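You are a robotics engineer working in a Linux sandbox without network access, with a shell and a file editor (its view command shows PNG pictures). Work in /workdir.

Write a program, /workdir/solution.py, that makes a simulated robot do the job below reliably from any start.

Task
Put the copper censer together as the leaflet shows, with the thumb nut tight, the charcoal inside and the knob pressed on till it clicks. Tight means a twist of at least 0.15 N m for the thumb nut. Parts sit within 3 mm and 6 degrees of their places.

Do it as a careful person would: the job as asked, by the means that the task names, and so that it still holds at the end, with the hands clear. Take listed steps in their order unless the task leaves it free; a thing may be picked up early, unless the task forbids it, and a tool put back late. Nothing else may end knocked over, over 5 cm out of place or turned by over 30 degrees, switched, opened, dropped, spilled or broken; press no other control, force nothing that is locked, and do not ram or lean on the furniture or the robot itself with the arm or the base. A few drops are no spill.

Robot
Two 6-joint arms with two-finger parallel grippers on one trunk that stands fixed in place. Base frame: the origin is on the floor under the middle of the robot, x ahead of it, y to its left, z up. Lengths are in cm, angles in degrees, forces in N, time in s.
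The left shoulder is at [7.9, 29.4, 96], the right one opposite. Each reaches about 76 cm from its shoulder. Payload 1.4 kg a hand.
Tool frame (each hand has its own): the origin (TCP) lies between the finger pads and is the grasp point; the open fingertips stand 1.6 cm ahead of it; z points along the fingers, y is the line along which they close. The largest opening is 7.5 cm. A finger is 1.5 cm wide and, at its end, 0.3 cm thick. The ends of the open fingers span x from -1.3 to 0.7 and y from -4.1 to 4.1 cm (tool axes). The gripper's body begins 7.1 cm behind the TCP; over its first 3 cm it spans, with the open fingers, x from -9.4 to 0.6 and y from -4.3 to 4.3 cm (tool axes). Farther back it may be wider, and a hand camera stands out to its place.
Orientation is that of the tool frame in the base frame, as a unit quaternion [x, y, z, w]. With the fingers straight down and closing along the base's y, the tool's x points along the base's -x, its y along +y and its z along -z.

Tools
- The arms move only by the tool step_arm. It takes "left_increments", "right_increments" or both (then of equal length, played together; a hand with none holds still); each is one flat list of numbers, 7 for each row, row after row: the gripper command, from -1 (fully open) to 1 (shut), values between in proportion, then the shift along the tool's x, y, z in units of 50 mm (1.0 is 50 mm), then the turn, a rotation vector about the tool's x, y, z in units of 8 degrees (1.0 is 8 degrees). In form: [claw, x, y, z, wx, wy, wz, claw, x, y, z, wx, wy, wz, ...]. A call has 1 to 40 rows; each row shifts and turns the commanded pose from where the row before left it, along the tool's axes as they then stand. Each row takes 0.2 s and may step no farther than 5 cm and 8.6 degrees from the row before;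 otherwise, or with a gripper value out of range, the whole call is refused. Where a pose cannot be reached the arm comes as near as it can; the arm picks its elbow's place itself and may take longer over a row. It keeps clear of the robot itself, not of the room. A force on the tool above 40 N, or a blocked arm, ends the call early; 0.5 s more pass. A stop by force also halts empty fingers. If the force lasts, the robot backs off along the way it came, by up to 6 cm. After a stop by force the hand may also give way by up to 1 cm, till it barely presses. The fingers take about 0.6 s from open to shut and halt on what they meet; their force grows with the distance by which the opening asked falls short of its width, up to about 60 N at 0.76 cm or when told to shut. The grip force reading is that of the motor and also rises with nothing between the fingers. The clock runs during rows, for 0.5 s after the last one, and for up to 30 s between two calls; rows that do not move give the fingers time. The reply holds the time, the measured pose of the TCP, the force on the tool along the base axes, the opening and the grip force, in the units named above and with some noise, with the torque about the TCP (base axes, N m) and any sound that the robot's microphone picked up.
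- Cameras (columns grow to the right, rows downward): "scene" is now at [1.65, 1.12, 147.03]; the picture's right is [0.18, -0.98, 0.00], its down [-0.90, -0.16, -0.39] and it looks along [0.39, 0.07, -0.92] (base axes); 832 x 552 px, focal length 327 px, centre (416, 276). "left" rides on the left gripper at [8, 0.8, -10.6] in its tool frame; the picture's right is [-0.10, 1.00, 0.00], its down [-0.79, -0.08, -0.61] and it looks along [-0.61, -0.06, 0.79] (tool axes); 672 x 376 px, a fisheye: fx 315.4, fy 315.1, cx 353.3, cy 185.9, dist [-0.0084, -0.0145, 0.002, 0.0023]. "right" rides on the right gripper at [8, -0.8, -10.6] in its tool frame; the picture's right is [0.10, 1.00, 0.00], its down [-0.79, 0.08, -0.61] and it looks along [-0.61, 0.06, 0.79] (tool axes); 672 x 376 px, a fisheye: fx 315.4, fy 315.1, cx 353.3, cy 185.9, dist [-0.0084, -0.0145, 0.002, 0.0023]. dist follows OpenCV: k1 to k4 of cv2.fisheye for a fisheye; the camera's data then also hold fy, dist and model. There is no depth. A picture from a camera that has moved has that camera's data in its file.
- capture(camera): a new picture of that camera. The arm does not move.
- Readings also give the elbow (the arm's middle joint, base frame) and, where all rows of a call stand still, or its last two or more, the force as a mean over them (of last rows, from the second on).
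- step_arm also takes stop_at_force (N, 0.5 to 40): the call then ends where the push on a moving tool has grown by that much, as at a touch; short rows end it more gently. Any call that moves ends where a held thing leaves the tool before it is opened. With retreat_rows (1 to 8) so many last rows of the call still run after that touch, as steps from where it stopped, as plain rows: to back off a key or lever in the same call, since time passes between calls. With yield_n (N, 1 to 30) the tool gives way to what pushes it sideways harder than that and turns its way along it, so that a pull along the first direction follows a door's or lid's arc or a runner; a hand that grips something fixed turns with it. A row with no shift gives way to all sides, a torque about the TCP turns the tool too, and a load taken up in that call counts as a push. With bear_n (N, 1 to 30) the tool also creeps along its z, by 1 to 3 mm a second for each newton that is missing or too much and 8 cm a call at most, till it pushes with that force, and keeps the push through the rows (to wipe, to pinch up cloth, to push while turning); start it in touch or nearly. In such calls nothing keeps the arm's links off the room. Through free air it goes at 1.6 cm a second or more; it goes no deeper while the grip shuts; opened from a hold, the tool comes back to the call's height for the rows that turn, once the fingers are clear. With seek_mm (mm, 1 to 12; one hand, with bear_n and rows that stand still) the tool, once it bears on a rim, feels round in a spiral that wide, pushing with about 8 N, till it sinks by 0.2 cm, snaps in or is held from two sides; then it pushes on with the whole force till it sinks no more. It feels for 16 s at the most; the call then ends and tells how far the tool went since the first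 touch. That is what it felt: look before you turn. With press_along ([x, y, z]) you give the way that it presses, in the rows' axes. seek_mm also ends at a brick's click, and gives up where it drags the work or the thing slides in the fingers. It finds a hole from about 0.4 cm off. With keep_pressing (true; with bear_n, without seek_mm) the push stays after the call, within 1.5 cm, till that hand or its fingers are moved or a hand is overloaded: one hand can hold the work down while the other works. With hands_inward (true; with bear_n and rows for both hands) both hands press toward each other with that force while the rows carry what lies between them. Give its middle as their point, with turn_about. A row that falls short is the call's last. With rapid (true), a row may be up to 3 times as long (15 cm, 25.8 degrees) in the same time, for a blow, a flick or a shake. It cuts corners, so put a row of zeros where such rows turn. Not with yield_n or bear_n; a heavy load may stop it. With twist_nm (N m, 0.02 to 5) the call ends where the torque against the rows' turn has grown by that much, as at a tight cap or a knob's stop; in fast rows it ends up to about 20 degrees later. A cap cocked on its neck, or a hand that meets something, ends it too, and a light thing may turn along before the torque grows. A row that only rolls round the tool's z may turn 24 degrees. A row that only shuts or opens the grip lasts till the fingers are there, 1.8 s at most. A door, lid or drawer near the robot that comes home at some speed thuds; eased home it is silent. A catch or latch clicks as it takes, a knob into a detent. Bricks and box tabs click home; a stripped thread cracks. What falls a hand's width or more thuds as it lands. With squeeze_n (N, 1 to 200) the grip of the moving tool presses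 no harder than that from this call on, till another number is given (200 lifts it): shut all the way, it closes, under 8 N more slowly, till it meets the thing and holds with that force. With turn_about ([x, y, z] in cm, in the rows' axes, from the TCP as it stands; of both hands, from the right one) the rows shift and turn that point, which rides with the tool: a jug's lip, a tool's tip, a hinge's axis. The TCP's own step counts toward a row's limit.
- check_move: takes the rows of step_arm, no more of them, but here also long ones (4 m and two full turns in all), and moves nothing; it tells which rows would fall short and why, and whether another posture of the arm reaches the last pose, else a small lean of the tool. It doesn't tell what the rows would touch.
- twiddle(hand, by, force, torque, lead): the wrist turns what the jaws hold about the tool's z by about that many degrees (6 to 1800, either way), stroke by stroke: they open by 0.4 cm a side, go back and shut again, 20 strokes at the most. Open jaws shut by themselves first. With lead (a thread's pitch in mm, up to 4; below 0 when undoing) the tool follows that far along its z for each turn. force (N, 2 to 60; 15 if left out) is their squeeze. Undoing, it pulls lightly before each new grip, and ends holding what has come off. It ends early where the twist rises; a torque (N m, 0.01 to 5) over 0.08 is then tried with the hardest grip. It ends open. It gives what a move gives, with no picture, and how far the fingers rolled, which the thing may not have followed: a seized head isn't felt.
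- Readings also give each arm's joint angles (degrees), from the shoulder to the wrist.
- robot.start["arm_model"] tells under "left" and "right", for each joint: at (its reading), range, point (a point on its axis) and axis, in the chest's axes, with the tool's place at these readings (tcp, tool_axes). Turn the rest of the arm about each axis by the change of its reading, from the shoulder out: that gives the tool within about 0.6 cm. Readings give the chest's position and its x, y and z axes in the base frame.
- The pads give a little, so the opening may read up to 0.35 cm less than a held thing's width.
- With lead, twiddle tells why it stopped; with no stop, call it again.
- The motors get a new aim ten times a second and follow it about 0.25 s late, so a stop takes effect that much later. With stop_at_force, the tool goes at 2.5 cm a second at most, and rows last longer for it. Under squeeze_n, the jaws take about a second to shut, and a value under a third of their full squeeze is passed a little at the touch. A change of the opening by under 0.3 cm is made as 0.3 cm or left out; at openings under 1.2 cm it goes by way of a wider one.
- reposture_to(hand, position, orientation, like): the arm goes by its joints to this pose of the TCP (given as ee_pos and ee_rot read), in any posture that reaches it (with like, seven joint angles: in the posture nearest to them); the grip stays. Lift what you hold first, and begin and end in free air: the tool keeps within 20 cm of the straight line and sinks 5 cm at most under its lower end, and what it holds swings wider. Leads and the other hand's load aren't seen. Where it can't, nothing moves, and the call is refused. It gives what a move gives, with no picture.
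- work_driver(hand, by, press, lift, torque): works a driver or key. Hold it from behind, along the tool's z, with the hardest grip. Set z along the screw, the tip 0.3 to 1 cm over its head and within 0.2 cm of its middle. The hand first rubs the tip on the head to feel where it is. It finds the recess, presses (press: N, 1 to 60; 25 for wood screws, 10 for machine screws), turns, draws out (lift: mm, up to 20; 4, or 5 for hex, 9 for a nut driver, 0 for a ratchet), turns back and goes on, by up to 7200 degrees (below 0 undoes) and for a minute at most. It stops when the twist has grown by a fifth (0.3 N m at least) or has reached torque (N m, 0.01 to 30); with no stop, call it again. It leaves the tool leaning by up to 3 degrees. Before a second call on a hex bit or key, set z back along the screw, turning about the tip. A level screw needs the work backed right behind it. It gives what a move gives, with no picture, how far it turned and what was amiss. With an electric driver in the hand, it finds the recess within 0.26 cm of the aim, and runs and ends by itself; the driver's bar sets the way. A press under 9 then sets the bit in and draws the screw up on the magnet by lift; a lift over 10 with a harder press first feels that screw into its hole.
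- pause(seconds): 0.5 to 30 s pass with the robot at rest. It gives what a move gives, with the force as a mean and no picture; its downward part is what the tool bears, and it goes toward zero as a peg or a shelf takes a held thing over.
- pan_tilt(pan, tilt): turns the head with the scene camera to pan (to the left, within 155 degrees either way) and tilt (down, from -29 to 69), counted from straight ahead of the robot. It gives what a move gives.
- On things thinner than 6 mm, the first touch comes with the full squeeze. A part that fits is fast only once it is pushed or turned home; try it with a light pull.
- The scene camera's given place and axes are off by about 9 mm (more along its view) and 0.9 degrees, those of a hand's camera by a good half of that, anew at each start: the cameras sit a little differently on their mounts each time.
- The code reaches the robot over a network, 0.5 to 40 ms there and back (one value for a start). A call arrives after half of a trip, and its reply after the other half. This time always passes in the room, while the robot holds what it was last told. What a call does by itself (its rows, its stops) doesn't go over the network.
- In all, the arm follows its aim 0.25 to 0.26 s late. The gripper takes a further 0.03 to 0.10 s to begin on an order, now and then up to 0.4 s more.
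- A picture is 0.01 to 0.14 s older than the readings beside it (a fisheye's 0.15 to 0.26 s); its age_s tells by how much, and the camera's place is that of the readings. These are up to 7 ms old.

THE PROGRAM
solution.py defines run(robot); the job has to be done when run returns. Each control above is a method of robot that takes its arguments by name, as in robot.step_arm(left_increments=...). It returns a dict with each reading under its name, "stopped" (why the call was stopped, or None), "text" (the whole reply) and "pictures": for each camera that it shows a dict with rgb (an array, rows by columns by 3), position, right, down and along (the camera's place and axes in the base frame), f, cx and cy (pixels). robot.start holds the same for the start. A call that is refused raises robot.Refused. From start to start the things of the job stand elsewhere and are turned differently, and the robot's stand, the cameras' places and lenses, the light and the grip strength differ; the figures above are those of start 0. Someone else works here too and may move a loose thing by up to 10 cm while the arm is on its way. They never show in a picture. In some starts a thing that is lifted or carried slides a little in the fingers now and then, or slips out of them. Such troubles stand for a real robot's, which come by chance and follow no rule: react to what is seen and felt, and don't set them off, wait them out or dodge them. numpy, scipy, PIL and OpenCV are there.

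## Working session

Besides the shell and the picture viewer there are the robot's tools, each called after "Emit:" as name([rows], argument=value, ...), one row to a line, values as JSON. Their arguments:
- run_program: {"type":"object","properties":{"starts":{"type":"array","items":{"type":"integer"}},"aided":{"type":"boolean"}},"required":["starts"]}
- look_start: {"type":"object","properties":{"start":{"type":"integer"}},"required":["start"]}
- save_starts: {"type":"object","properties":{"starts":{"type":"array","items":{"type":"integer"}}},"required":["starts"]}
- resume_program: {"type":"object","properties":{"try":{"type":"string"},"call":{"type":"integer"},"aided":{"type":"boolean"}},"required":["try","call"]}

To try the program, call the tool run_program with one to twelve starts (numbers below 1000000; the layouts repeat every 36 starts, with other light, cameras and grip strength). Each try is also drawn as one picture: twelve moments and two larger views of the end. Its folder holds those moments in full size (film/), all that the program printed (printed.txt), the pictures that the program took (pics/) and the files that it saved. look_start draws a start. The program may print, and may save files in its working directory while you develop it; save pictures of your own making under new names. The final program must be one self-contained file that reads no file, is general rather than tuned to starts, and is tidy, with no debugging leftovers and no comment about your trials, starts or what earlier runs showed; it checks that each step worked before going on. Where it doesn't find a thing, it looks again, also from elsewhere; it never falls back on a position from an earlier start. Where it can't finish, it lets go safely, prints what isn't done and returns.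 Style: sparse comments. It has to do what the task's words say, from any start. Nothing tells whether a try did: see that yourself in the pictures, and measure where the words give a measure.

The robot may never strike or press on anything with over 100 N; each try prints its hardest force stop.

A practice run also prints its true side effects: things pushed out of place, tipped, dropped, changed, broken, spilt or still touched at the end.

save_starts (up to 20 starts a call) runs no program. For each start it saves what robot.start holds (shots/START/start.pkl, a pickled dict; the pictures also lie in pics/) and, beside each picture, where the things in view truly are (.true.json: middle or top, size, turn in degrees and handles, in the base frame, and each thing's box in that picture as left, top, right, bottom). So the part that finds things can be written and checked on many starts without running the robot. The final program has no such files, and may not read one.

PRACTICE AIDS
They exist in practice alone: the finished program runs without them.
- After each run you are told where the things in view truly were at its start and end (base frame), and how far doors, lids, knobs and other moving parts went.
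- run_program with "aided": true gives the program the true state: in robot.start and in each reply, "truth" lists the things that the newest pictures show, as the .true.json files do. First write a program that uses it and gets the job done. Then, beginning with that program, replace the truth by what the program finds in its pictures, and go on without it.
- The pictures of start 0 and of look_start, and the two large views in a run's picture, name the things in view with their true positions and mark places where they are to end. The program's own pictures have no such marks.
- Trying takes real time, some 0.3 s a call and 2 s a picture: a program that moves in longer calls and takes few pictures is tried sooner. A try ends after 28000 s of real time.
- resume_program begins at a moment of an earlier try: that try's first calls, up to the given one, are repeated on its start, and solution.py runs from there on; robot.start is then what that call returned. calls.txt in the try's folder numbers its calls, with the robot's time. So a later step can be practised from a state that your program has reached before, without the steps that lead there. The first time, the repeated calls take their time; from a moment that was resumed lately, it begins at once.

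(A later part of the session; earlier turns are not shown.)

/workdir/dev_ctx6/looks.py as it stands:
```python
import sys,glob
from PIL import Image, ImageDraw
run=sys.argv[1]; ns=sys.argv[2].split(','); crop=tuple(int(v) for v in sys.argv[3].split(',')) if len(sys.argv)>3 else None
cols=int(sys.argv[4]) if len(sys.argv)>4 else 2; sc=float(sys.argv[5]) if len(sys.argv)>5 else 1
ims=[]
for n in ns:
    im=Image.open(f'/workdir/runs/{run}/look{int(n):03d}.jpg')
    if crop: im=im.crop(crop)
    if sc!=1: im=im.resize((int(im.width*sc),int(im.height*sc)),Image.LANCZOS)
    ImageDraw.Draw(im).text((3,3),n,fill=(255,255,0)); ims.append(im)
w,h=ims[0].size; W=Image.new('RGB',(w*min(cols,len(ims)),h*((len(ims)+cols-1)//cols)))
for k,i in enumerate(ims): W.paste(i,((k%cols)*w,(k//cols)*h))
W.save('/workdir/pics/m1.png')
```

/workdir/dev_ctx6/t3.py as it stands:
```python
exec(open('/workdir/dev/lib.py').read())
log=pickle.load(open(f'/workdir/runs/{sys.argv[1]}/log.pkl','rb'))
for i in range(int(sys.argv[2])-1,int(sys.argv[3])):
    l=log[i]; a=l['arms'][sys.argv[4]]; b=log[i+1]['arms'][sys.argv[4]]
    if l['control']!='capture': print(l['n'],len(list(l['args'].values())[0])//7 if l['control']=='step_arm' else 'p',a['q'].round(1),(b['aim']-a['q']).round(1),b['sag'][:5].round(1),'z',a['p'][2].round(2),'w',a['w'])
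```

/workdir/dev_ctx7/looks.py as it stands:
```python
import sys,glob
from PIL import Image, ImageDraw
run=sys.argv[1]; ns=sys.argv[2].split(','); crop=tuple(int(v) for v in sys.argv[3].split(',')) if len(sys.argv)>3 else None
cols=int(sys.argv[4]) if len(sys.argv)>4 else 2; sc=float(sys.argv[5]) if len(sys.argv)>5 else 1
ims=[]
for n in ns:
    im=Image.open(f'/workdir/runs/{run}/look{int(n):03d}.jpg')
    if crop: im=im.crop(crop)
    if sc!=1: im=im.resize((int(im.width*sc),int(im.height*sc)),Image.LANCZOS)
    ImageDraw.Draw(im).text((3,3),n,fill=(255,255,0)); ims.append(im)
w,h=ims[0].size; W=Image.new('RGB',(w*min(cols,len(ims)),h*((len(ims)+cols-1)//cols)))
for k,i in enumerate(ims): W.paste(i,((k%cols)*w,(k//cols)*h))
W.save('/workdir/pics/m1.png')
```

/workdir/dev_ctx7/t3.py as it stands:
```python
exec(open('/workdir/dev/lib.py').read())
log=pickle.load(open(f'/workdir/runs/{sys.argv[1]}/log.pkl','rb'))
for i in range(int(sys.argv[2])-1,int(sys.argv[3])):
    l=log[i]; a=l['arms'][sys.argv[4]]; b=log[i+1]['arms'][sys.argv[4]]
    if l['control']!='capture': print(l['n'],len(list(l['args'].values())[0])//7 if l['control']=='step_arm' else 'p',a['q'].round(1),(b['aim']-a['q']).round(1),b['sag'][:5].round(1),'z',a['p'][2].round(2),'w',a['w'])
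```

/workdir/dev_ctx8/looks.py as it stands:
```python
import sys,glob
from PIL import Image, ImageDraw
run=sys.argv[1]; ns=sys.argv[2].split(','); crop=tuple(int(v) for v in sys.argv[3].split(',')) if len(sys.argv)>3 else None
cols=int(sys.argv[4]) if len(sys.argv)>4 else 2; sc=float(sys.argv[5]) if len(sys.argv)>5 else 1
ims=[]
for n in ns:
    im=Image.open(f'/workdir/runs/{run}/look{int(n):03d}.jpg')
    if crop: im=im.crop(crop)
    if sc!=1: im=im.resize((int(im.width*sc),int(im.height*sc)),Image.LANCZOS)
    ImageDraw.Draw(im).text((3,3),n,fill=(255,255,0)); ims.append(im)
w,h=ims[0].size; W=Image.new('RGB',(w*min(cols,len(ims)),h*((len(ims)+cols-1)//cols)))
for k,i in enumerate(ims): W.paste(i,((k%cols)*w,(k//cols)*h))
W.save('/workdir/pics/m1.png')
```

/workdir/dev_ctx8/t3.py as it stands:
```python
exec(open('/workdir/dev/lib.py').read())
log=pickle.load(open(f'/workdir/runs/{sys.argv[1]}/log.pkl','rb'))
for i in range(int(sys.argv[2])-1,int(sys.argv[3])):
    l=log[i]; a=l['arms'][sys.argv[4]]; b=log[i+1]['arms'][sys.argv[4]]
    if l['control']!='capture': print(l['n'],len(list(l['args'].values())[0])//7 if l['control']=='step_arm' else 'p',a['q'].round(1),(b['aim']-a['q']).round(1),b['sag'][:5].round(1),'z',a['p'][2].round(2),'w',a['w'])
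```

```bash
cd /workdir; sed -n 760,960p runs/040_start260/dbg.txt | cut -c1-200 | grep -v nudge
```

```text
388 LOOK right p [36.13 -2.84 91.27] shift [-0.36  0.26  0.19] twist [-1.17  0.83 -2.19] foot[-0.61 -0.09] stem[-0.61 -0.19] dish[-0.61 -0.19] bowl[-0.61 -0.19] nut[-0.61 -0.09] knob[-0.73 -0.13] held
391    search nut 0.83 [ 0.18 -0.01  0.09] 2.5
391    search knob 0.99 [ 0.1  -0.03  0.09] 1.5
391    fit [-0.04  0.02 -0.06] [-0.26 -0.2   0.01] nut:0.72 knob:1.00
391 LOOK right p [36.06 -4.22 87.58] shift [-0.4   0.28  0.14] twist [-1.16  1.14 -2.28] foot[-0.53 -0.12] stem[-0.53 -0.22] dish[-0.53 -0.22] bowl[-0.53 -0.22] nut[-0.53 -0.12] knob[-0.67 -0.19] held
391    over [0.02 0.07 0.14]
394       dip -0.24965217221507885 aim-q 0.8421621427287498 sag -0.5566556637586288 play 1.7473892960859865
396    search nut 0.83 [-0.07 -0.08 -0.09] 2.5
396    search knob 0.98 [-0.06 -0.06 -0.04] 1.4
396    fit [0.   0.01 0.04] [ 0.35 -0.09  0.01] nut:0.64 knob:1.00
396 LOOK right p [35.98 -4.26 85.98] shift [-0.39  0.29  0.18] twist [-1.45  0.93 -2.25] foot[-0.54 -0.16] stem[-0.54 -0.26] dish[-0.54 -0.26] bowl[-0.54 -0.26] nut[-0.54 -0.16] knob[-0.67 -0.21] held
396    SET [0. 0.] -> [-0.1   0.03] gap 0.25 -0.22 TRUE pan off [-0.2  0. ] z 0.11 tilt 1 rel 95 base yaw 34
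397       dip 0.016768861707816995 aim-q -2.3089995436173325 sag -0.5566556637586288 play 1.7612728769319281
399       dip -0.056839361464113836 aim-q 1.1343130917066269 sag -0.5566556637586288 play 1.7479889788807397
401    search nut 0.86 [-0.1   0.09 -0.  ] 2.5
401    search knob 0.98 [0.06 0.06 0.04] 1.4
401    fit [ 0.01 -0.01  0.01] [ 0.02  0.02 -0.02] nut:0.68 knob:1.00
401 LOOK right p [36.06 -4.34 86.14] shift [-0.38  0.28  0.19] twist [-1.44  0.9  -2.22] foot[-0.58 -0.12] stem[-0.58 -0.22] dish[-0.58 -0.22] bowl[-0.58 -0.22] nut[-0.58 -0.12] knob[-0.69 -0.16] held
401    SET [ 0.04 -0.01] -> [ 0.03 -0.09] gap 0.25 -0.05 TRUE pan off [-0.1 -0.1] z 0.32 tilt 1 rel 95 base yaw 34
404       dip -0.08508740416655769 aim-q -2.162074935682618 sag -0.2856655374122404 play 1.7176027273588008
405    lift [-0.26 -0.27 -0.51] [-0.15 -0.27  0.92 -0.85 -0.23 -0.43]
407    search nut 0.85 [0.08 0.09 0.09] 2.5
407    search knob 0.98 [ 0.04  0.15 -0.  ] 1.4
407    fit [-0.01 -0.01 -0.06] [-0.11  0.03 -0.04] nut:0.75 knob:1.00
407 LOOK right p [36.03 -4.38 88.36] shift [-0.39  0.27  0.12] twist [-1.35  0.98 -2.2 ] foot[-0.54 -0.07] stem[-0.54 -0.17] dish[-0.54 -0.17] bowl[-0.54 -0.17] nut[-0.54 -0.07] knob[-0.65 -0.09] 
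407    share 0.8034188034188035 [-0.1  -0.18 -0.02]
407    mark [0.08 0.1  0.  ] 0.99819225
407    SITS pan (array([-0.02, -0.08, -0.02]), 0.0) TRUE pan off [-0.1 -0.2] z 0.01 tilt 0 rel 95 base yaw 34
407 STEP lay the charcoal on the pan 46
407 PICK disc (15, 0, np.float64(-30.520083174838696), np.float64(40.61369897122021), array([36.36, -3.97, 85.22]), 0) right
407 travel right [ 31.03 -32.31  80.55] z 90.54592582628906 margin 0.7 28
408    at [-0.46  0.17  0.1 ] [ 0.14  0.35 -0.45] sag [-0.21  0.29  0.48 -1.28 -0.23 -0.43]
410    search disc 1.0 [-0.02  0.46 -0.18] 2.5
410    search lid 0.9 [-0.14  0.47 -0.25] 1.9
410    search knob 0.98 [ 1.09  0.74 -0.98] 2.0
410    fit [-0.23 -0.3   0.3 ] [ 0.38 -0.95 -0.01] disc:1.00 lid:0.88 knob:1.00
410 LOOK right p [ 30.37 -32.44  80.93] shift [-0.62 -0.04  0.42] twist [-2.24  0.5  -2.09] disc[-0.57 -0.06] lid[-0.43 -0.06] knob[-0.46 -0.03] 
413    search disc 1.0 [ 0.07 -0.03  0.09] 2.5
413    search lid 0.94 [0.01 0.18 0.04] 1.5
413    search knob 0.97 [-0.09  0.21  0.  ] 1.5
413    fit [-0.02 -0.06 -0.03] [-0.06 -0.13 -0.1 ] disc:1.00 lid:0.87 knob:1.00
413 LOOK right p [ 31.1  -31.93  77.36] shift [-0.64 -0.1   0.39] twist [-2.37  0.57 -1.99] disc[-0.57  0.02] lid[-0.4   0.06] knob[-0.45  0.1 ] 
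416    search disc 1.0 [ 0.07 -0.03  0.09] 2.5
416    search lid 0.92 [-0. -0. -0.] 1.4
416    search knob 0.96 [ 0. -0. -0.] 1.4
416    fit [ 0.01 -0.   -0.02] [ 0.27  0.12 -0.01] disc:1.00 lid:0.89 knob:1.00
416 LOOK right p [ 31.42 -31.98  76.55] shift [-0.63 -0.1   0.37] twist [-2.22  0.32 -1.93] disc[-0.63 -0.  ] lid[-0.44  0.06] knob[-0.43  0.13] 
416    miss [ 0.27 -0.01  0.28]
417       dip 0.09887206772069135 aim-q 1.931967990289337 sag 0.6081392290562984 play 1.2530278538886197
418       dip -0.10208269348404997 aim-q 1.9347809856438083 sag 0.6081392290562984 play 1.2420862669962296
418    miss [-0.11  0.02 -0.1 ]
419    width 3.19 moved [-0.13  0.03 -0.11]
420    lift [-0.17  0.03  0.03] [-0.32  0.72  0.12 -1.05 -0.27 -0.82]
422    hold 0.66 1.03 [ 0.01 -0.01  0.07] [ 0.74  0.18 -0.18]
422    search lid 0.96 [-0. -0. -0.] 1.4
422    search knob 0.98 [-0.02  0.1   0.04] 1.4
422    fit [-0.01 -0.   -0.02] [-0.45 -0.25 -0.  ] lid:0.91 knob:1.00
422 LOOK right p [ 30.81 -31.91  78.17] shift [-0.63 -0.1   0.35] twist [-2.51  0.73 -2.01] lid[-0.38  0.09] knob[-0.42  0.13] held disc at [ 31.16 -32.14  75.95] up [-0.66  0.93] tilt 1.1/0 err [-0.5
422 travel right [36.08 -4.21 91.45] z 86.17064159226828 margin 0.3 23
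423    at [ 0.31  0.13 -0.71] [-0.07  0.55  0.37] sag [-0.14 -0.3   0.53 -0.78  0.04 -0.43]
425    search pan 0.97 [-0.3  -0.09 -0.16] 2.5
425    search lid 0.98 [ 0.42 -0.82 -1.36] 2.1
425    search knob 1.0 [ 0.65 -0.61 -1.36] 2.1
425    fit [ 0.19  0.18 -0.16] [-0.96  0.66  0.96] pan:0.92 lid:0.94 knob:1.00
425 LOOK right p [36.59 -3.89 90.59] shift [-0.44  0.08  0.19] twist [-1.37  0.88 -3.02] foot[-0.75 -0.21] stem[-0.75 -0.31] dish[-0.75 -0.31] bowl[-0.75 -0.31] nut[-0.75 -0.21] pan[-0.67 -0.19] lid[-
429    search pan 0.97 [0.27 0.07 0.18] 2.5
429    search lid 1.0 [ 0.03 -0.35  0.27] 1.5
429    search knob 0.98 [ 0.2  -0.06  0.17] 1.5
429    fit [-0.04  0.01 -0.09] [-0.01  0.24  0.09] pan:0.71 lid:0.94 knob:1.00
429 LOOK right p [35.9  -4.5  89.01] shift [-0.48  0.1   0.1 ] twist [-1.18  0.72 -3.08] foot[-0.65 -0.21] stem[-0.65 -0.31] dish[-0.65 -0.31] bowl[-0.65 -0.31] nut[-0.65 -0.21] pan[-0.58 -0.19] lid[-
429    over [-0.07 -0.16  0.06]
432       dip -0.2759806602051782 aim-q 1.1745210023784516 sag -0.1684637537567759 play 1.7898371696327413
434    search pan 0.9 [0. 0. 0.] 2.5
434    search lid 1.0 [-0.14 -0.28  0.09] 1.4
434    search knob 0.98 [-0.1   0.03 -0.09] 1.4
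434    fit [0.02 0.01 0.06] [ 0.05 -0.2  -0.12] pan:0.73 lid:0.94 knob:1.00
434 LOOK right p [35.91 -4.34 87.48] shift [-0.46  0.11  0.17] twist [-1.37  0.83 -2.97] foot[-0.66 -0.22] stem[-0.66 -0.32] dish[-0.66 -0.32] bowl[-0.66 -0.32] nut[-0.66 -0.22] pan[-0.59 -0.2 ] lid[-
434    SET [0. 0.] -> [-0.07  0.03] gap 0.25 -0.23 TRUE disc off [-0.2 -0.1] z 0.14 tilt 2 rel 83 base yaw 34
437       dip -0.2821189237423454 aim-q -2.381670225079869 sag -0.13454944366601446 play 1.7940556335046645
438       dip 0.07455449359972022 aim-q -2.4680529351726435 sag -0.13454944366601446 play 1.7968998935433924
439    lift [ 0.1   0.02 -0.02] [-0.14 -0.15  0.52 -0.76 -0.07 -0.34]
441    search pan 0.81 [0.09 0.09 0.08] 2.5
441    search lid 0.99 [ 0.02 -0.17  0.14] 1.4
441    search knob 0.99 [ 0.  0. -0.] 1.4
441    fit [-0.    0.   -0.08] [-0.1   0.16  0.01] pan:0.66 lid:0.93 knob:1.00
441 LOOK right p [36.17 -4.15 89.61] shift [-0.46  0.11  0.08] twist [-1.18  0.81 -2.98] foot[-0.65 -0.22] stem[-0.65 -0.32] dish[-0.65 -0.32] bowl[-0.65 -0.32] nut[-0.65 -0.22] pan[-0.57 -0.4 ] lid[-
441    share 0.0 [0. 0. 0.]
441    mark [0.26 0.7  0.  ] 0.38773373
441    SITS disc None TRUE disc off [-0.6 -0.2] z 2.14 tilt 2 rel 106 base yaw 34
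444    search pan 0.83 [-0.08 -0.09 -0.12] 2.5
444    search lid 1.0 [-0.15 -0.11 -0.09] 1.4
444    search knob 0.99 [-0.09  0.04 -0.09] 1.4
444    fit [ 0.01 -0.05  0.2 ] [ 0.3   0.05 -0.01] pan:0.58 lid:0.87 knob:1.00
444 LOOK right p [33.83 -6.15 91.34] shift [-0.45  0.06  0.29] twist [-1.34  0.57 -2.85] foot[-0.59 -0.14] stem[-0.59 -0.24] dish[-0.59 -0.24] bowl[-0.59 -0.24] nut[-0.59 -0.14] pan[-0.92 -0.42] lid[-
444    share 1.0 [0.68 0.38 0.  ]
444    mark [0.75 0.48 0.  ] 0.8386953
444    SITS disc (array([0.75, 0.48, 0.  ]), 0.0) TRUE disc off [0.7 0.4] z -0.06 tilt 0 rel 114 base yaw 34
444 PICK disc (15, 0, np.float64(40.61369897122021), np.float64(40.61369897122021), array([36.36, -3.97, 85.22]), 0) right
444 travel right [36.86 -3.74 91.77] z 91.34266305309038 margin 2.4 11
445    at [ 0.15  0.1  -0.32] [-0.14  0.05  0.2 ] sag [-0.14 -0.32  0.64 -0.86 -0.08 -0.34]
447    search disc 0.95 [-0.09 -0.1  -0.08] 2.5
447    search lid None [0. 0. 0.] 1.4
447    search knob 0.99 [-0.07 -0.06 -0.03] 1.4
447    fit [-0.    0.01 -0.05] [-0.03  0.01  0.19] disc:0.88 knob:1.00
447 LOOK right p [37.   -3.62 91.37] shift [-0.46  0.07  0.24] twist [-1.31  0.55 -3.04] foot[-0.67 -0.27] stem[-0.67 -0.37] dish[-0.67 -0.37] bowl[-0.67 -0.37] nut[-0.67 -0.27] pan[-1.   -0.55] disc[
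451    search disc 0.94 [0.08 0.08 0.08] 2.5
451    search knob 0.98 [ 0.03 -0.09  0.05] 1.4
451    fit [-0.02 -0.01 -0.03] [-0.06 -0.04  0.18] disc:0.85 knob:1.00
451 LOOK right p [36.85 -3.69 88.97] shift [-0.47  0.06  0.21] twist [-1.29  0.57 -3.23] foot[-0.66 -0.27] stem[-0.66 -0.37] dish[-0.66 -0.37] bowl[-0.66 -0.37] nut[-0.66 -0.27] pan[-0.99 -0.55] disc[
454    search disc 0.88 [0. 0. 0.] 2.5
454    search knob 0.98 [ 0.03 -0.09  0.05] 1.4
454    fit [-0.03 -0.02  0.04] [ 0.06 -0.1   0.31] disc:0.73 knob:1.00
454 LOOK right p [36.68 -3.86 87.62] shift [-0.5   0.05  0.25] twist [-1.4   0.52 -3.54] foot[-0.67 -0.29] stem[-0.67 -0.39] dish[-0.67 -0.39] bowl[-0.67 -0.39] nut[-0.67 -0.29] pan[-1.   -0.57] disc[
454    miss [-0.1   0.03  0.13]
454    miss [-0.1   0.03  0.13]
455    width 3.18 moved [-0.24  0.31  0.12]
456    lift [0.11 0.13 0.32] [-0.14 -0.4   1.31 -1.29 -0.08 -0.36]
458    search pan 0.93 [ 0.19 -0.01  0.08] 1.4
458    search knob 0.99 [ 0.  0. -0.] 1.4
458    fit [-0.03  0.01 -0.07] [-0.27 -0.2  -0.08] pan:0.57 knob:1.00
458 LOOK right p [36.62 -3.43 89.87] shift [-0.53  0.06  0.18] twist [-1.39  0.86 -3.54] foot[-0.55 -0.31] stem[-0.55 -0.41] dish[-0.55 -0.41] bowl[-0.55 -0.41] nut[-0.55 -0.31] pan[-0.88 -0.59] knob[
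461    search pan 0.9 [ 0.18 -0.02  0.09] 2.5
461    search lid 1.0 [ 0.04 -0.51  0.4 ] 1.4
461    search knob 0.98 [-0.04 -0.15  0.  ] 1.4
461    fit [-0.07  0.04  0.03] [ 0.35 -0.64 -0.22] pan:0.56 lid:0.93 knob:1.00
461 LOOK right p [35.97 -4.38 88.68] shift [-0.6   0.1   0.21] twist [-2.1   1.04 -3.36] foot[-0.42 -0.24] stem[-0.42 -0.34] dish[-0.42 -0.34] bowl[-0.42 -0.34] nut[-0.42 -0.24] pan[-0.74 -0.52] lid[-
461    over [-0.31 -0.06 -0.42]
463       dip 0.305797834671381 aim-q 1.4851046587802088 sag -0.3566239166355557 play 1.4328713983322017
464       dip 0.18454244878914494 aim-q 1.6198307184776404 sag -0.3566239166355557 play 1.4352331583864983
465       dip 0.18454244878914494 aim-q 1.932589356766755 sag -0.3566239166355557 play 1.4352331583864983
467    search pan 0.88 [-0.2   0.19 -0.  ] 2.5
467    search knob 0.98 [-0.12  0.12 -0.13] 1.4
467    fit [ 0.04 -0.03  0.04] [ 0.65  0.07 -0.05] pan:0.55 knob:1.00
467 LOOK right p [36.13 -4.34 88.07] shift [-0.56  0.07  0.26] twist [-2.46  0.51 -3.19] foot[-0.59 -0.12] stem[-0.59 -0.22] dish[-0.59 -0.22] bowl[-0.59 -0.22] nut[-0.59 -0.12] pan[-0.92 -0.4 ] knob[
467    SET [0. 0.] -> [0.23 0.09] gap 0.25 0.23 TRUE disc off [-0.2 -0.3] z 0.44 tilt 5 rel 122 base yaw 34
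468       dip -0.21812856358644694 aim-q -2.1230219851573118 sag -0.3566239166355557 play 1.439936235194318
469       dip 0.25963939090549104 aim-q -1.933749706777249 sag -0.3566239166355557 play 1.4433900881900188
472       dip 0.30704666819154625 aim-q 1.5098194571358654 sag -0.3566239166355557 play 1.426965371469619
473       dip 0.28983084259269276 aim-q 1.8956885236527974 sag -0.3566239166355557 play 1.4266541979483223
475    search pan 0.9 [ 0. -0.  0.] 2.5
475    search knob 0.98 [-0.07 -0.06 -0.04] 1.4
475    fit [ 0.01  0.02 -0.01] [-0.53  0.56  0.07] pan:0.58 knob:1.00
475 LOOK right p [35.92 -4.41 88.13] shift [-0.55  0.09  0.25] twist [-1.69  0.55 -3.27] foot[-0.65 -0.25] stem[-0.65 -0.35] dish[-0.65 -0.35] bowl[-0.65 -0.35] nut[-0.65 -0.25] pan[-0.97 -0.53] knob[
475    SET [-0.09 -0.04] -> [0.03 0.13] gap 0.25 0.28 TRUE disc off [-0.5 -0.3] z 0.54 tilt 6 rel 123 base yaw 34
476       dip -0.21630061319351057 aim-q -2.112283659519502 sag -0.3566239166355557 play 1.4305662503367047
477       dip 0.12548742088101505 aim-q -2.153833934135079 sag -0.3566239166355557 play 1.4337007523748166
482       dip 0.30197534241722224 aim-q 1.5107007439796334 sag -0.3566239166355557 play 1.4186438931760577
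483       dip 0.29457200533462924 aim-q 1.900882491036075 sag -0.3566239166355557 play 1.4184529902765348
485    search pan 0.87 [0.08 0.08 0.09] 2.5
485    search lid 1.0 [-0.33 -0.06 -0.24] 1.4
485    search knob 0.98 [-0.03  0.09 -0.04] 1.4
485    fit [-0.02 -0.02  0.02] [ 0.2  -0.71 -0.07] pan:0.53 lid:0.92 knob:0.98
485 LOOK right p [35.73 -4.55 88.15] shift [-0.57  0.07  0.27] twist [-2.37  0.86 -3.27] foot[-0.54 -0.16] stem[-0.54 -0.26] dish[-0.54 -0.26] bowl[-0.54 -0.26] nut[-0.54 -0.16] pan[-0.86 -0.43] lid[-
485    SET [-0.1  -0.09] -> [-0.26 -0.11] gap 0.25 0.3 TRUE disc off [-0.6 -0.5] z 0.54 tilt 6 rel 123 base yaw 34
486       dip -0.4186569487143288 aim-q -2.4628543080886125 sag -0.3566239166355557 play 1.4215329852452432
487       dip 0.15306093535670584 aim-q -2.220050293113708 sag -0.3566239166355557 play 1.4263134724870816
492       dip 0.29546533586382395 aim-q 1.4927685920301599 sag -0.3566239166355557 play 1.425852584510292
493       dip 0.2945865123367497 aim-q 1.8879209421535634 sag -0.3566239166355557 play 1.4262856940950444
495    search pan 0.91 [0. 0. 0.] 2.5
495    search lid 1.0 [-0.14 -0.28  0.08] 1.4
495    search knob 0.99 [-0.07 -0.06 -0.04] 1.4
495    fit [ 0.01  0.   -0.01] [0.12 0.12 0.04] pan:0.53 lid:0.87 knob:1.00
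495 LOOK right p [36.02 -4.58 88.13] shift [-0.55  0.07  0.26] twist [-2.35  0.69 -3.27] foot[-0.55 -0.2 ] stem[-0.55 -0.3 ] dish[-0.55 -0.3 ] bowl[-0.55 -0.3 ] nut[-0.55 -0.2 ] pan[-0.88 -0.48] lid[-
495    SET [ 0.   -0.04] -> [ 0.06 -0.09] gap 0.25 0.28 TRUE disc off [-0.4 -0.4] z 0.54 tilt 6 rel 122 base yaw 34
498       dip -0.2052862499981103 aim-q -2.0272910957482075 sag -0.322678695232456 play 1.423108821043413
499       dip 0.07144796908166029 aim-q -2.1315735051395244 sag -0.322678695232456 play 1.425428175739918
500    lift [-0.01 -0.05 -0.32] [-0.18 -0.39  0.56 -0.57 -0.08 -0.36]
502    search pan 0.95 [0.08 0.09 0.09] 2.5
502    search lid 1.0 [ 0.02 -0.17  0.13] 1.4
502    search knob 0.98 [0.07 0.06 0.04] 1.4
502    fit [-0.    0.   -0.11] [-0.23  0.22 -0.04] pan:0.57 lid:0.91 knob:1.00
502 LOOK right p [36.04 -4.55 89.29] shift [-0.55  0.07  0.15] twist [-2.04  0.74 -3.24] foot[-0.53 -0.2 ] stem[-0.53 -0.3 ] dish[-0.53 -0.3 ] bowl[-0.53 -0.3 ] nut[-0.53 -0.2 ] pan[-0.85 -0.48] lid[-
502    share 0.625 [0.1  0.11 0.  ]
502    mark [0.03 0.   0.  ] 0.685389
502    SITS disc (array([0.02, 0.  , 0.  ]), 0.0) TRUE disc off [-0.2 -0.3] z 0.34 tilt 13 rel 123 base yaw 34
502 STEP put the lid on 53
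502 PICK lid (15, 0, np.float64(5.777635027203438), np.float64(40.45656720246965), array([36.37, -4.1 , 85.07]), 0) right
502 travel right [ 44.22 -26.13  85.74] z 91.73592582628906 margin 1.1 21
503    at [-0.24 -0.12  0.  ] [-0.21  0.09 -0.35] sag [-0.18 -0.09  0.12 -0.5  -0.08 -0.36]
505    search disc 0.98 [-0.54 -0.04 -0.22] 1.8
505    search lid 0.86 [-0.37 -0.08 -0.26] 2.5
505    search knob 0.98 [-0.3  -0.08 -0.26] 1.7
505    fit [ 0.09 -0.    0.27] [ 0.31 -0.47 -0.31] disc:0.72 lid:0.86 knob:1.00
505 LOOK right p [ 44.11 -26.26  85.99] shift [-0.46  0.07  0.42] twist [-2.53  0.55 -2.88] foot[-0.7  -0.09] stem[-0.7  -0.19] dish[-0.7  -0.19] bowl[-0.7  -0.19] nut[-0.7  -0.09] pan[-1.02 -0.37] di
508    search lid 0.92 [-0.13  0.11 -0.09] 2.5
```

```bash
cd /workdir; cat dev/plan.py | head -90; cat dev/dbg.py dev/x3.py dev/main.py
```

```text
Grip = namedtuple('Grip', 'height opening squeeze width weight lean most_lean release')
GRIPS = {'foot': Grip(5.2, 3.5, 60, 0.55, 8, 15, 45, 0.6),
         'stem': Grip(3.3, 5.0, 60, 2.7, 0.2, 15, 28, 0.6),
         'dish': Grip(0.9, 7.5, 40, 5.55, 0.5, 15, 28, 0.6),
         'bowl': Grip(4.0, 2.6, 60, 0.45, 1.5, 15, 28, 0.6),
         'nut': Grip(1.1, 4.8, 50, 2.6, 0.5, 10, 18, 0.7),
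         'pan': Grip(2.6, 7.2, 20, 4.9, 0.8, 15, 28, 0.45),
         'disc': Grip(1.3, 5.4, 10, 3.2, 0.1, 15, 22, 0.4),
         'lid': Grip(4.9, 4.0, 50, 1.6, 1.5, 15, 28, 0.6),
         'knob': Grip(1.3, 4.6, 60, 2.35, 0.1, 10, 20, 0.6)}
BOSS = Grip(0.3, 5.6, 60, 3.25, 1.5, 15, 28, 0.6)
PAD, TIP, FAR_TIP = np.array([[0.0, 0.0, 1.0], [0.7, 0.0, 1.6], [-0.2, 0.0, 1.6]])
RIM, RIM_SLOPE, NUT_REACH = 4.5, 11, 49.5

# Balls (x, y, z, radius; tool axes) that enclose a finger and the rest of the hand.
FINGER_BALLS = np.array([[0.3, 0.15, 1.3, 0.35], [0.2, 0.25, 0.2, 0.5], [-1.0, 0.25, 0.0, 0.45], [0.0, 0.5, -1.5, 0.8],
                         [-2.3, 0.5, -1.5, 0.7], [-0.4, 0.9, -3.5, 1.2], [-4.0, 0.9, -3.5, 1.1], [-0.8, 1.4, -6.0, 1.6],
                         [-4.0, 1.4, -6.0, 1.6], [-6.5, 1.4, -6.0, 1.5]])
BODY_BALLS = np.array([[x, y, -8.7, 1.7] for x in (-1.0, -4.4, -7.8) for y in (-2.8, 0, 2.8)]
                      + [[8.8, 0, -11.6, 3.2], [4.0, 0, -11.5, 2.0], [-4.3, 0, -13.5, 4.0], [-4.3, 0, -20, 4.5]])


def grip_of(name, side):
    """The bowl is pinched by its rim, on the left or right side; upside down, it is taken by the boss under it."""
    return BOSS if name == 'bowl' and not side else GRIPS[name]


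def grasp_pose(name, at, yaw, lean, side):
    """The tool's pose to hold a part that stands at `at`."""
    R = attitude(yaw, lean, -RIM_SLOPE * side)
    return at + UP * grip_of(name, side).height + side * RIM * attitude(yaw, 0)[:, 1] - R @ PAD, R


def taking_pose(part, yaw, lean, side):
    """The same for a part as it lies, with the angles in its own axes and the fingertips clear of the table."""
    p, R = (part.axes() @ v for v in grasp_pose(part.name, np.zeros(3), yaw, lean, side))
    tip = part.at[2] + p[2] + min(TIP @ R[2], FAR_TIP @ R[2]) - abs(R[2, 1]) * grip_of(part.name, side).opening / 2
    return part.at + p + UP * max(TABLE + 0.1 - tip, 0), R


def least_lean(arm, p):
    """How far the tool has to lean for the arm to reach these points with ease."""
    lean = np.radians(np.arange(0, 61))
    out = np.linalg.norm(p[..., :2] - arm.base, axis=-1)[..., None] + 4.3 * np.cos(lean) - 24.1 * np.sin(lean) - 2
    up = p[..., 2:] + 24.1 * np.cos(lean) + 4.3 * np.sin(lean) - 96
    return (np.hypot(out, up) > 48.6).sum(-1)


def hand_balls(width, hold=None):
    finger = FINGER_BALLS + [0, width / 2, 0, 0]
    balls = [finger, finger * [1, -1, 1, 1], BODY_BALLS]
    if hold is not None:
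        circle = ring(12) @ hold.axes().T * hold.shape.radius
        circles = [hold.at + circle / 2, hold.at + circle] + [hold.point(hold.shape.height) + circle] * hold.shape.solid
        balls += [np.c_[points, np.full(12, 0.1)] for points in circles]
    return np.vstack(balls)


def posts(bodies):
    """Upright cylinders (x, y, radius, top) that enclose the bodies."""
    out = []
    for body in bodies:
        x, y, z = body.middle()
        radius = body.shape.radius + body.spare + np.linalg.norm((body.at - [x, y, z])[:2]) / 2
        out += [[x, y, radius, body.top()]] if body.shape.solid else \
            [[x, y, radius, body.at[2] + SEATS['stem']], [x, y, 0.3 + body.spare, body.top()]]
    return np.array(out).reshape(-1, 4)


def room(p, R, balls, bodies, leaflet):
    """The hand's least gap to the bodies, the leaflet, the robot's shelf and the table, for one or many poses."""
    c = p[..., None, :] + balls[:, :3] @ np.swapaxes(R, -1, -2)
    gaps = [np.where((c[..., 1] > leaflet[1]) & (c[..., 1] < leaflet[2]),
                     0.92 * (leaflet[0] - c[..., 0]) + 0.39 * (c[..., 2] - TABLE), 99),
            np.hypot(np.maximum(c[..., 0] - 16, 0), np.maximum(np.abs(c[..., 2] - 87) - 4, 0)),
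            np.where(balls[:, 2] < -7, c[..., 2] - TABLE + np.sign(balls[:, 0]), 99)]
    for x, y, radius, top in posts(bodies):
        aside, above = np.hypot(c[..., 0] - x, c[..., 1] - y) - radius, c[..., 2] - top
        gaps.append(np.where((aside > 0) & (above > 0), np.hypot(aside, above), np.maximum(aside, above)))
    return (np.min(gaps, 0) - balls[:, 3]).min(-1)


Route = namedtuple('Route', 'cost arm lean side yaw end_yaw end tilt', defaults=[0])
EXTRA_MOVE, HOPELESS = 25, 1000


class Planner(Bench):
    """Chooses the arm, the grasp and the places on the table."""

import pickle, time
np.set_printoptions(precision=2, suppress=True, linewidth=200)
LOG = []
TRUTH = {}
_call = Link.call
def _logged(self, control, **k):
    r = _call(self, control, **k)
    LOG.append(dict(n=len(LOG)+1, control=control, args=k, reply={a: b for a, b in r.items() if a != 'pictures'},
                    arms={a.name: dict(q=a.q.copy(), aim=a.aim.copy(), p=a.p.copy(), R=a.R.copy(), w=a.width, sag=a.sag.copy()) for a in self.arms}))
    extra = {a: b for a, b in r.items() if a not in self.robot.start and a not in ('taken', 'truth', 'pictures', 'text', 'stopped') and 'allow a turn' not in a and 'mean force' not in a and a != 'stops so far' and not a.startswith('stopped in')}
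    if r.get('stopped') or extra: dbg('  !', control, r.get('stopped'), extra)
    if r.get('truth'):
        TRUTH.clear(); TRUTH.update(truth(r))
    return r
Link.call = _logged
def savelog(): pickle.dump(LOG, open('log.pkl', 'wb'))
def truth(r): return {t['name'].split()[-1]: t for t in r['truth']}
_F = open('dbg.txt', 'w')
def dbg(*a): print(len(LOG), *a, file=_F, flush=True)
def true_at(n): t = TRUTH[n]; return np.r_[t['centre'][:2], t['foot_top_z'][0]]
def dbg_look(bench, arm, cam, seen):
    bodies = list(seen) + ([arm.held()] if arm.load else [])
    LOG[-1]['look'] = dict(at=cam.at, R=cam.R, grey=arm.grey, p=arm.p, Rt=arm.R, w=arm.width, load=arm.load and arm.load.name,
        bodies={q.name: (q.at.copy(), q.up.copy()) for q in bench.standing()}, held=arm.load and (arm.held().at, arm.held().up), seen=[q.name for q in seen])
    msg = ''
    if arm.load and arm.load.name in TRUTH:
        n = arm.load.name; b = arm.held(); t = TRUTH[n]
        e = b.point(b.shape.height/2) - t['centre']
        msg = f"held {n} at {b.at} up {np.degrees(b.up[:2])} tilt {np.degrees(np.arccos(min(b.up[2],1))):.1f}/{t['tilt']} err {e}"
        if n != 'foot' and 'foot' in TRUTH: msg += f" rel-foot est {b.at[:2]-bench.parts['foot'].at[:2]} err {e[:2]-(bench.parts['foot'].at-true_at('foot'))[:2]}"
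    dbg('LOOK', arm.name, 'p', arm.p, 'shift', arm.shift, 'twist', np.degrees(arm.twist), ' '.join(f"{q.name}{(q.at-true_at(q.name))[:2]}" if q.name in TRUTH else q.name for q in seen), msg)
    im = (255*(cam.rgb/255)**.75).astype(np.uint8); im = cv2.resize(im, None, fx=2, fy=2, interpolation=cv2.INTER_CUBIC)
    allb = bench.standing() + bodies[len(seen):]
    for b in allb:
        if unit(b.at-cam.at) @ cam.R[:, 2] < .4: continue
        col = (255, 0, 255) if b not in bench.standing() else (0, 255, 255) if b in seen else (255, 0, 0)
        for u in b.outline(cam, [o for o in allb if o is not b], 4)[1]:
            cv2.circle(im, tuple(int(v*16) for v in u*2+.5), 14, col, -1, cv2.LINE_AA, 4)
    cv2.imwrite(f'look{len(LOG):03d}.jpg', im[::-1, ::-1, ::-1], [cv2.IMWRITE_JPEG_QUALITY, 88])
def tell(n, base):
    if n not in TRUTH or base not in TRUTH: return ''
    t, b = TRUTH[n], TRUTH[base]
    return f"TRUE {n} off {np.subtract(t['centre'][:2], b['centre'][:2]).round(2)} z {t['centre'][2] - SHAPES[n].height / 2 - TABLE - SEATS[n]:.2f} tilt {t['tilt']} rel {(t['yaw'] - b['yaw']) % 360:.0f} base yaw {b['yaw']:.0f}"

_run = run
def run(robot):
    try: _run(robot)
    finally: savelog()


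def run(robot):
    builder = Builder(robot)
    left = builder.steps()
    try:
        while left:
            dbg('STEP', left[0][0], round(time.process_time()))
            builder.persist(*left[0][1:])
            left.pop(0)
    except Trouble as trouble:
        dbg('TROUBLE', trouble)
        print(f'Stopped: {trouble}.')
    builder.stand_back(finished=not left)
    print('Not done: ' + '; '.join(step[0] for step in left) + '.' if left else 'The censer is put together.')
    dbg('DONE', round(time.process_time()))
    savelog()
```

```bash
cd /workdir; python3 dev/looks.py runs/040_start260 434,441,444,454,467,502 400,150,1000,600 3 1.0; python3 dev/t3.py runs/040_start260 432 444 right
```

```text
Traceback (most recent call last):
  File "/workdir/dev/looks.py", line 7, in <module>
    im=Image.open(f'/workdir/runs/{run}/look{int(n):03d}.jpg')
FileNotFoundError: [Errno 2] No such file or directory: '/workdir/runs/runs/040_start260/look434.jpg'
Traceback (most recent call last):
  File "/workdir/dev/t3.py", line 2, in <module>
    log=pickle.load(open(f'/workdir/runs/{sys.argv[1]}/log.pkl','rb'))
                    ~~~~^^^^^^^^^^^^^^^^^^^^^^^^^^^^^^^^^^^^^^^^^^^^^
FileNotFoundError: [Errno 2] No such file or directory: '/workdir/runs/runs/040_start260/log.pkl'
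```

View /workdir/pics/m1.png

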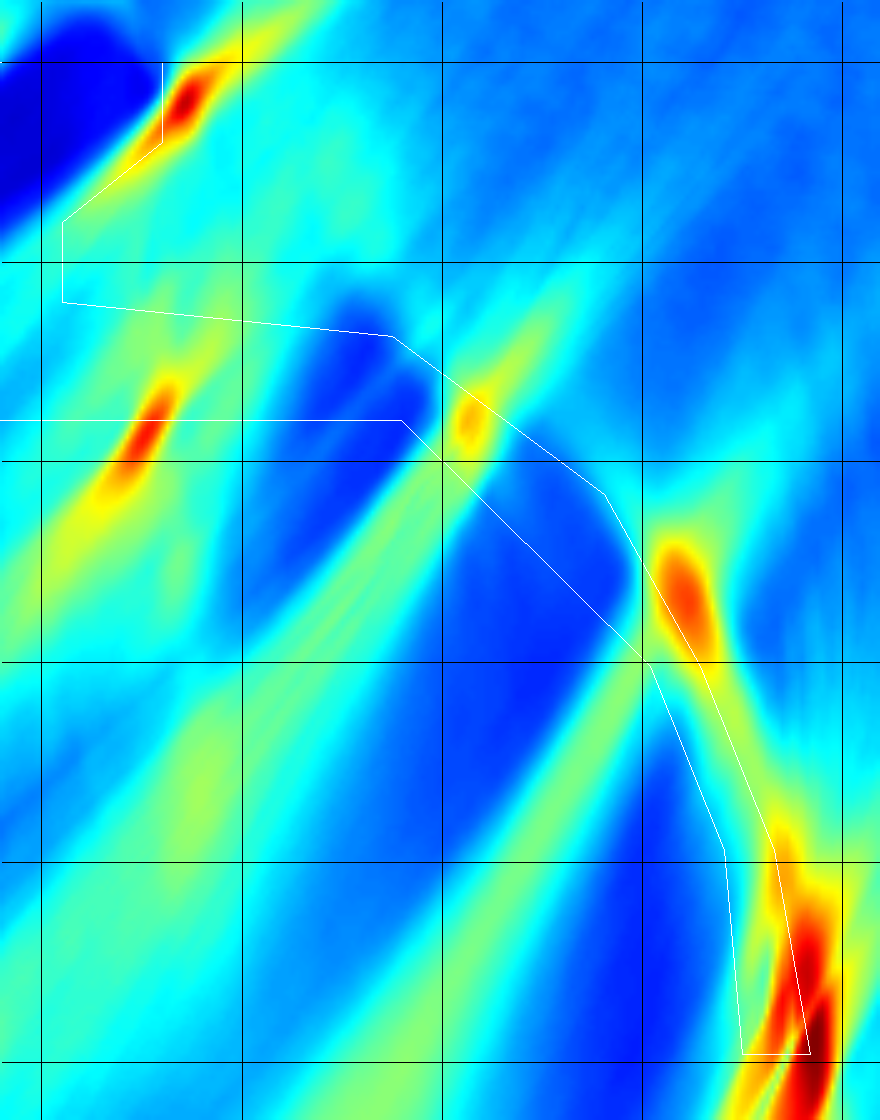

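```bash
cd /workdir; python3 dev/looks.py 040_start260 434,441,444,454,467,502 400,150,1000,600 3 1.0; python3 dev/t3.py 040_start260 432 444 right
```

```text
432 7 [39.3 30.2 89.8 49.2 88.6  2. ] [-0.2  1.2  0.6 -1.  -0.  -0.3] [-0.1 -0.2  0.5 -0.8 -0.1] z 87.43 w 3.19
433 p [39.3 30.3 89.8 49.2 88.6  2. ] [-0.2  1.1  0.6 -1.  -0.  -0.3] [-0.1 -0.2  0.5 -0.8 -0.1] z 87.41 w 3.19
435 3 [39.3 30.2 89.8 49.2 88.6  2. ] [-0.1 -0.1  0.5 -0.8 -0.  -0.3] [-0.1 -0.1  0.5 -0.8 -0.1] z 87.51 w 3.19Traceback (most recent call last):
  File "/workdir/dev/t3.py", line 5, in <module>
    if l['control']!='capture': print(l['n'],len(list(l['args'].values())[0])//7 if l['control']=='step_arm' else 'p',a['q'].round(1),(b['aim']-a['q']).round(1),b['sag'][:5].round(1),'z',a['p'][2].round(2),'w',a['w'])
                                             ~~~^^^^^^^^^^^^^^^^^^^^^^^^^^^^^
TypeError: object of type 'int' has no len()
```

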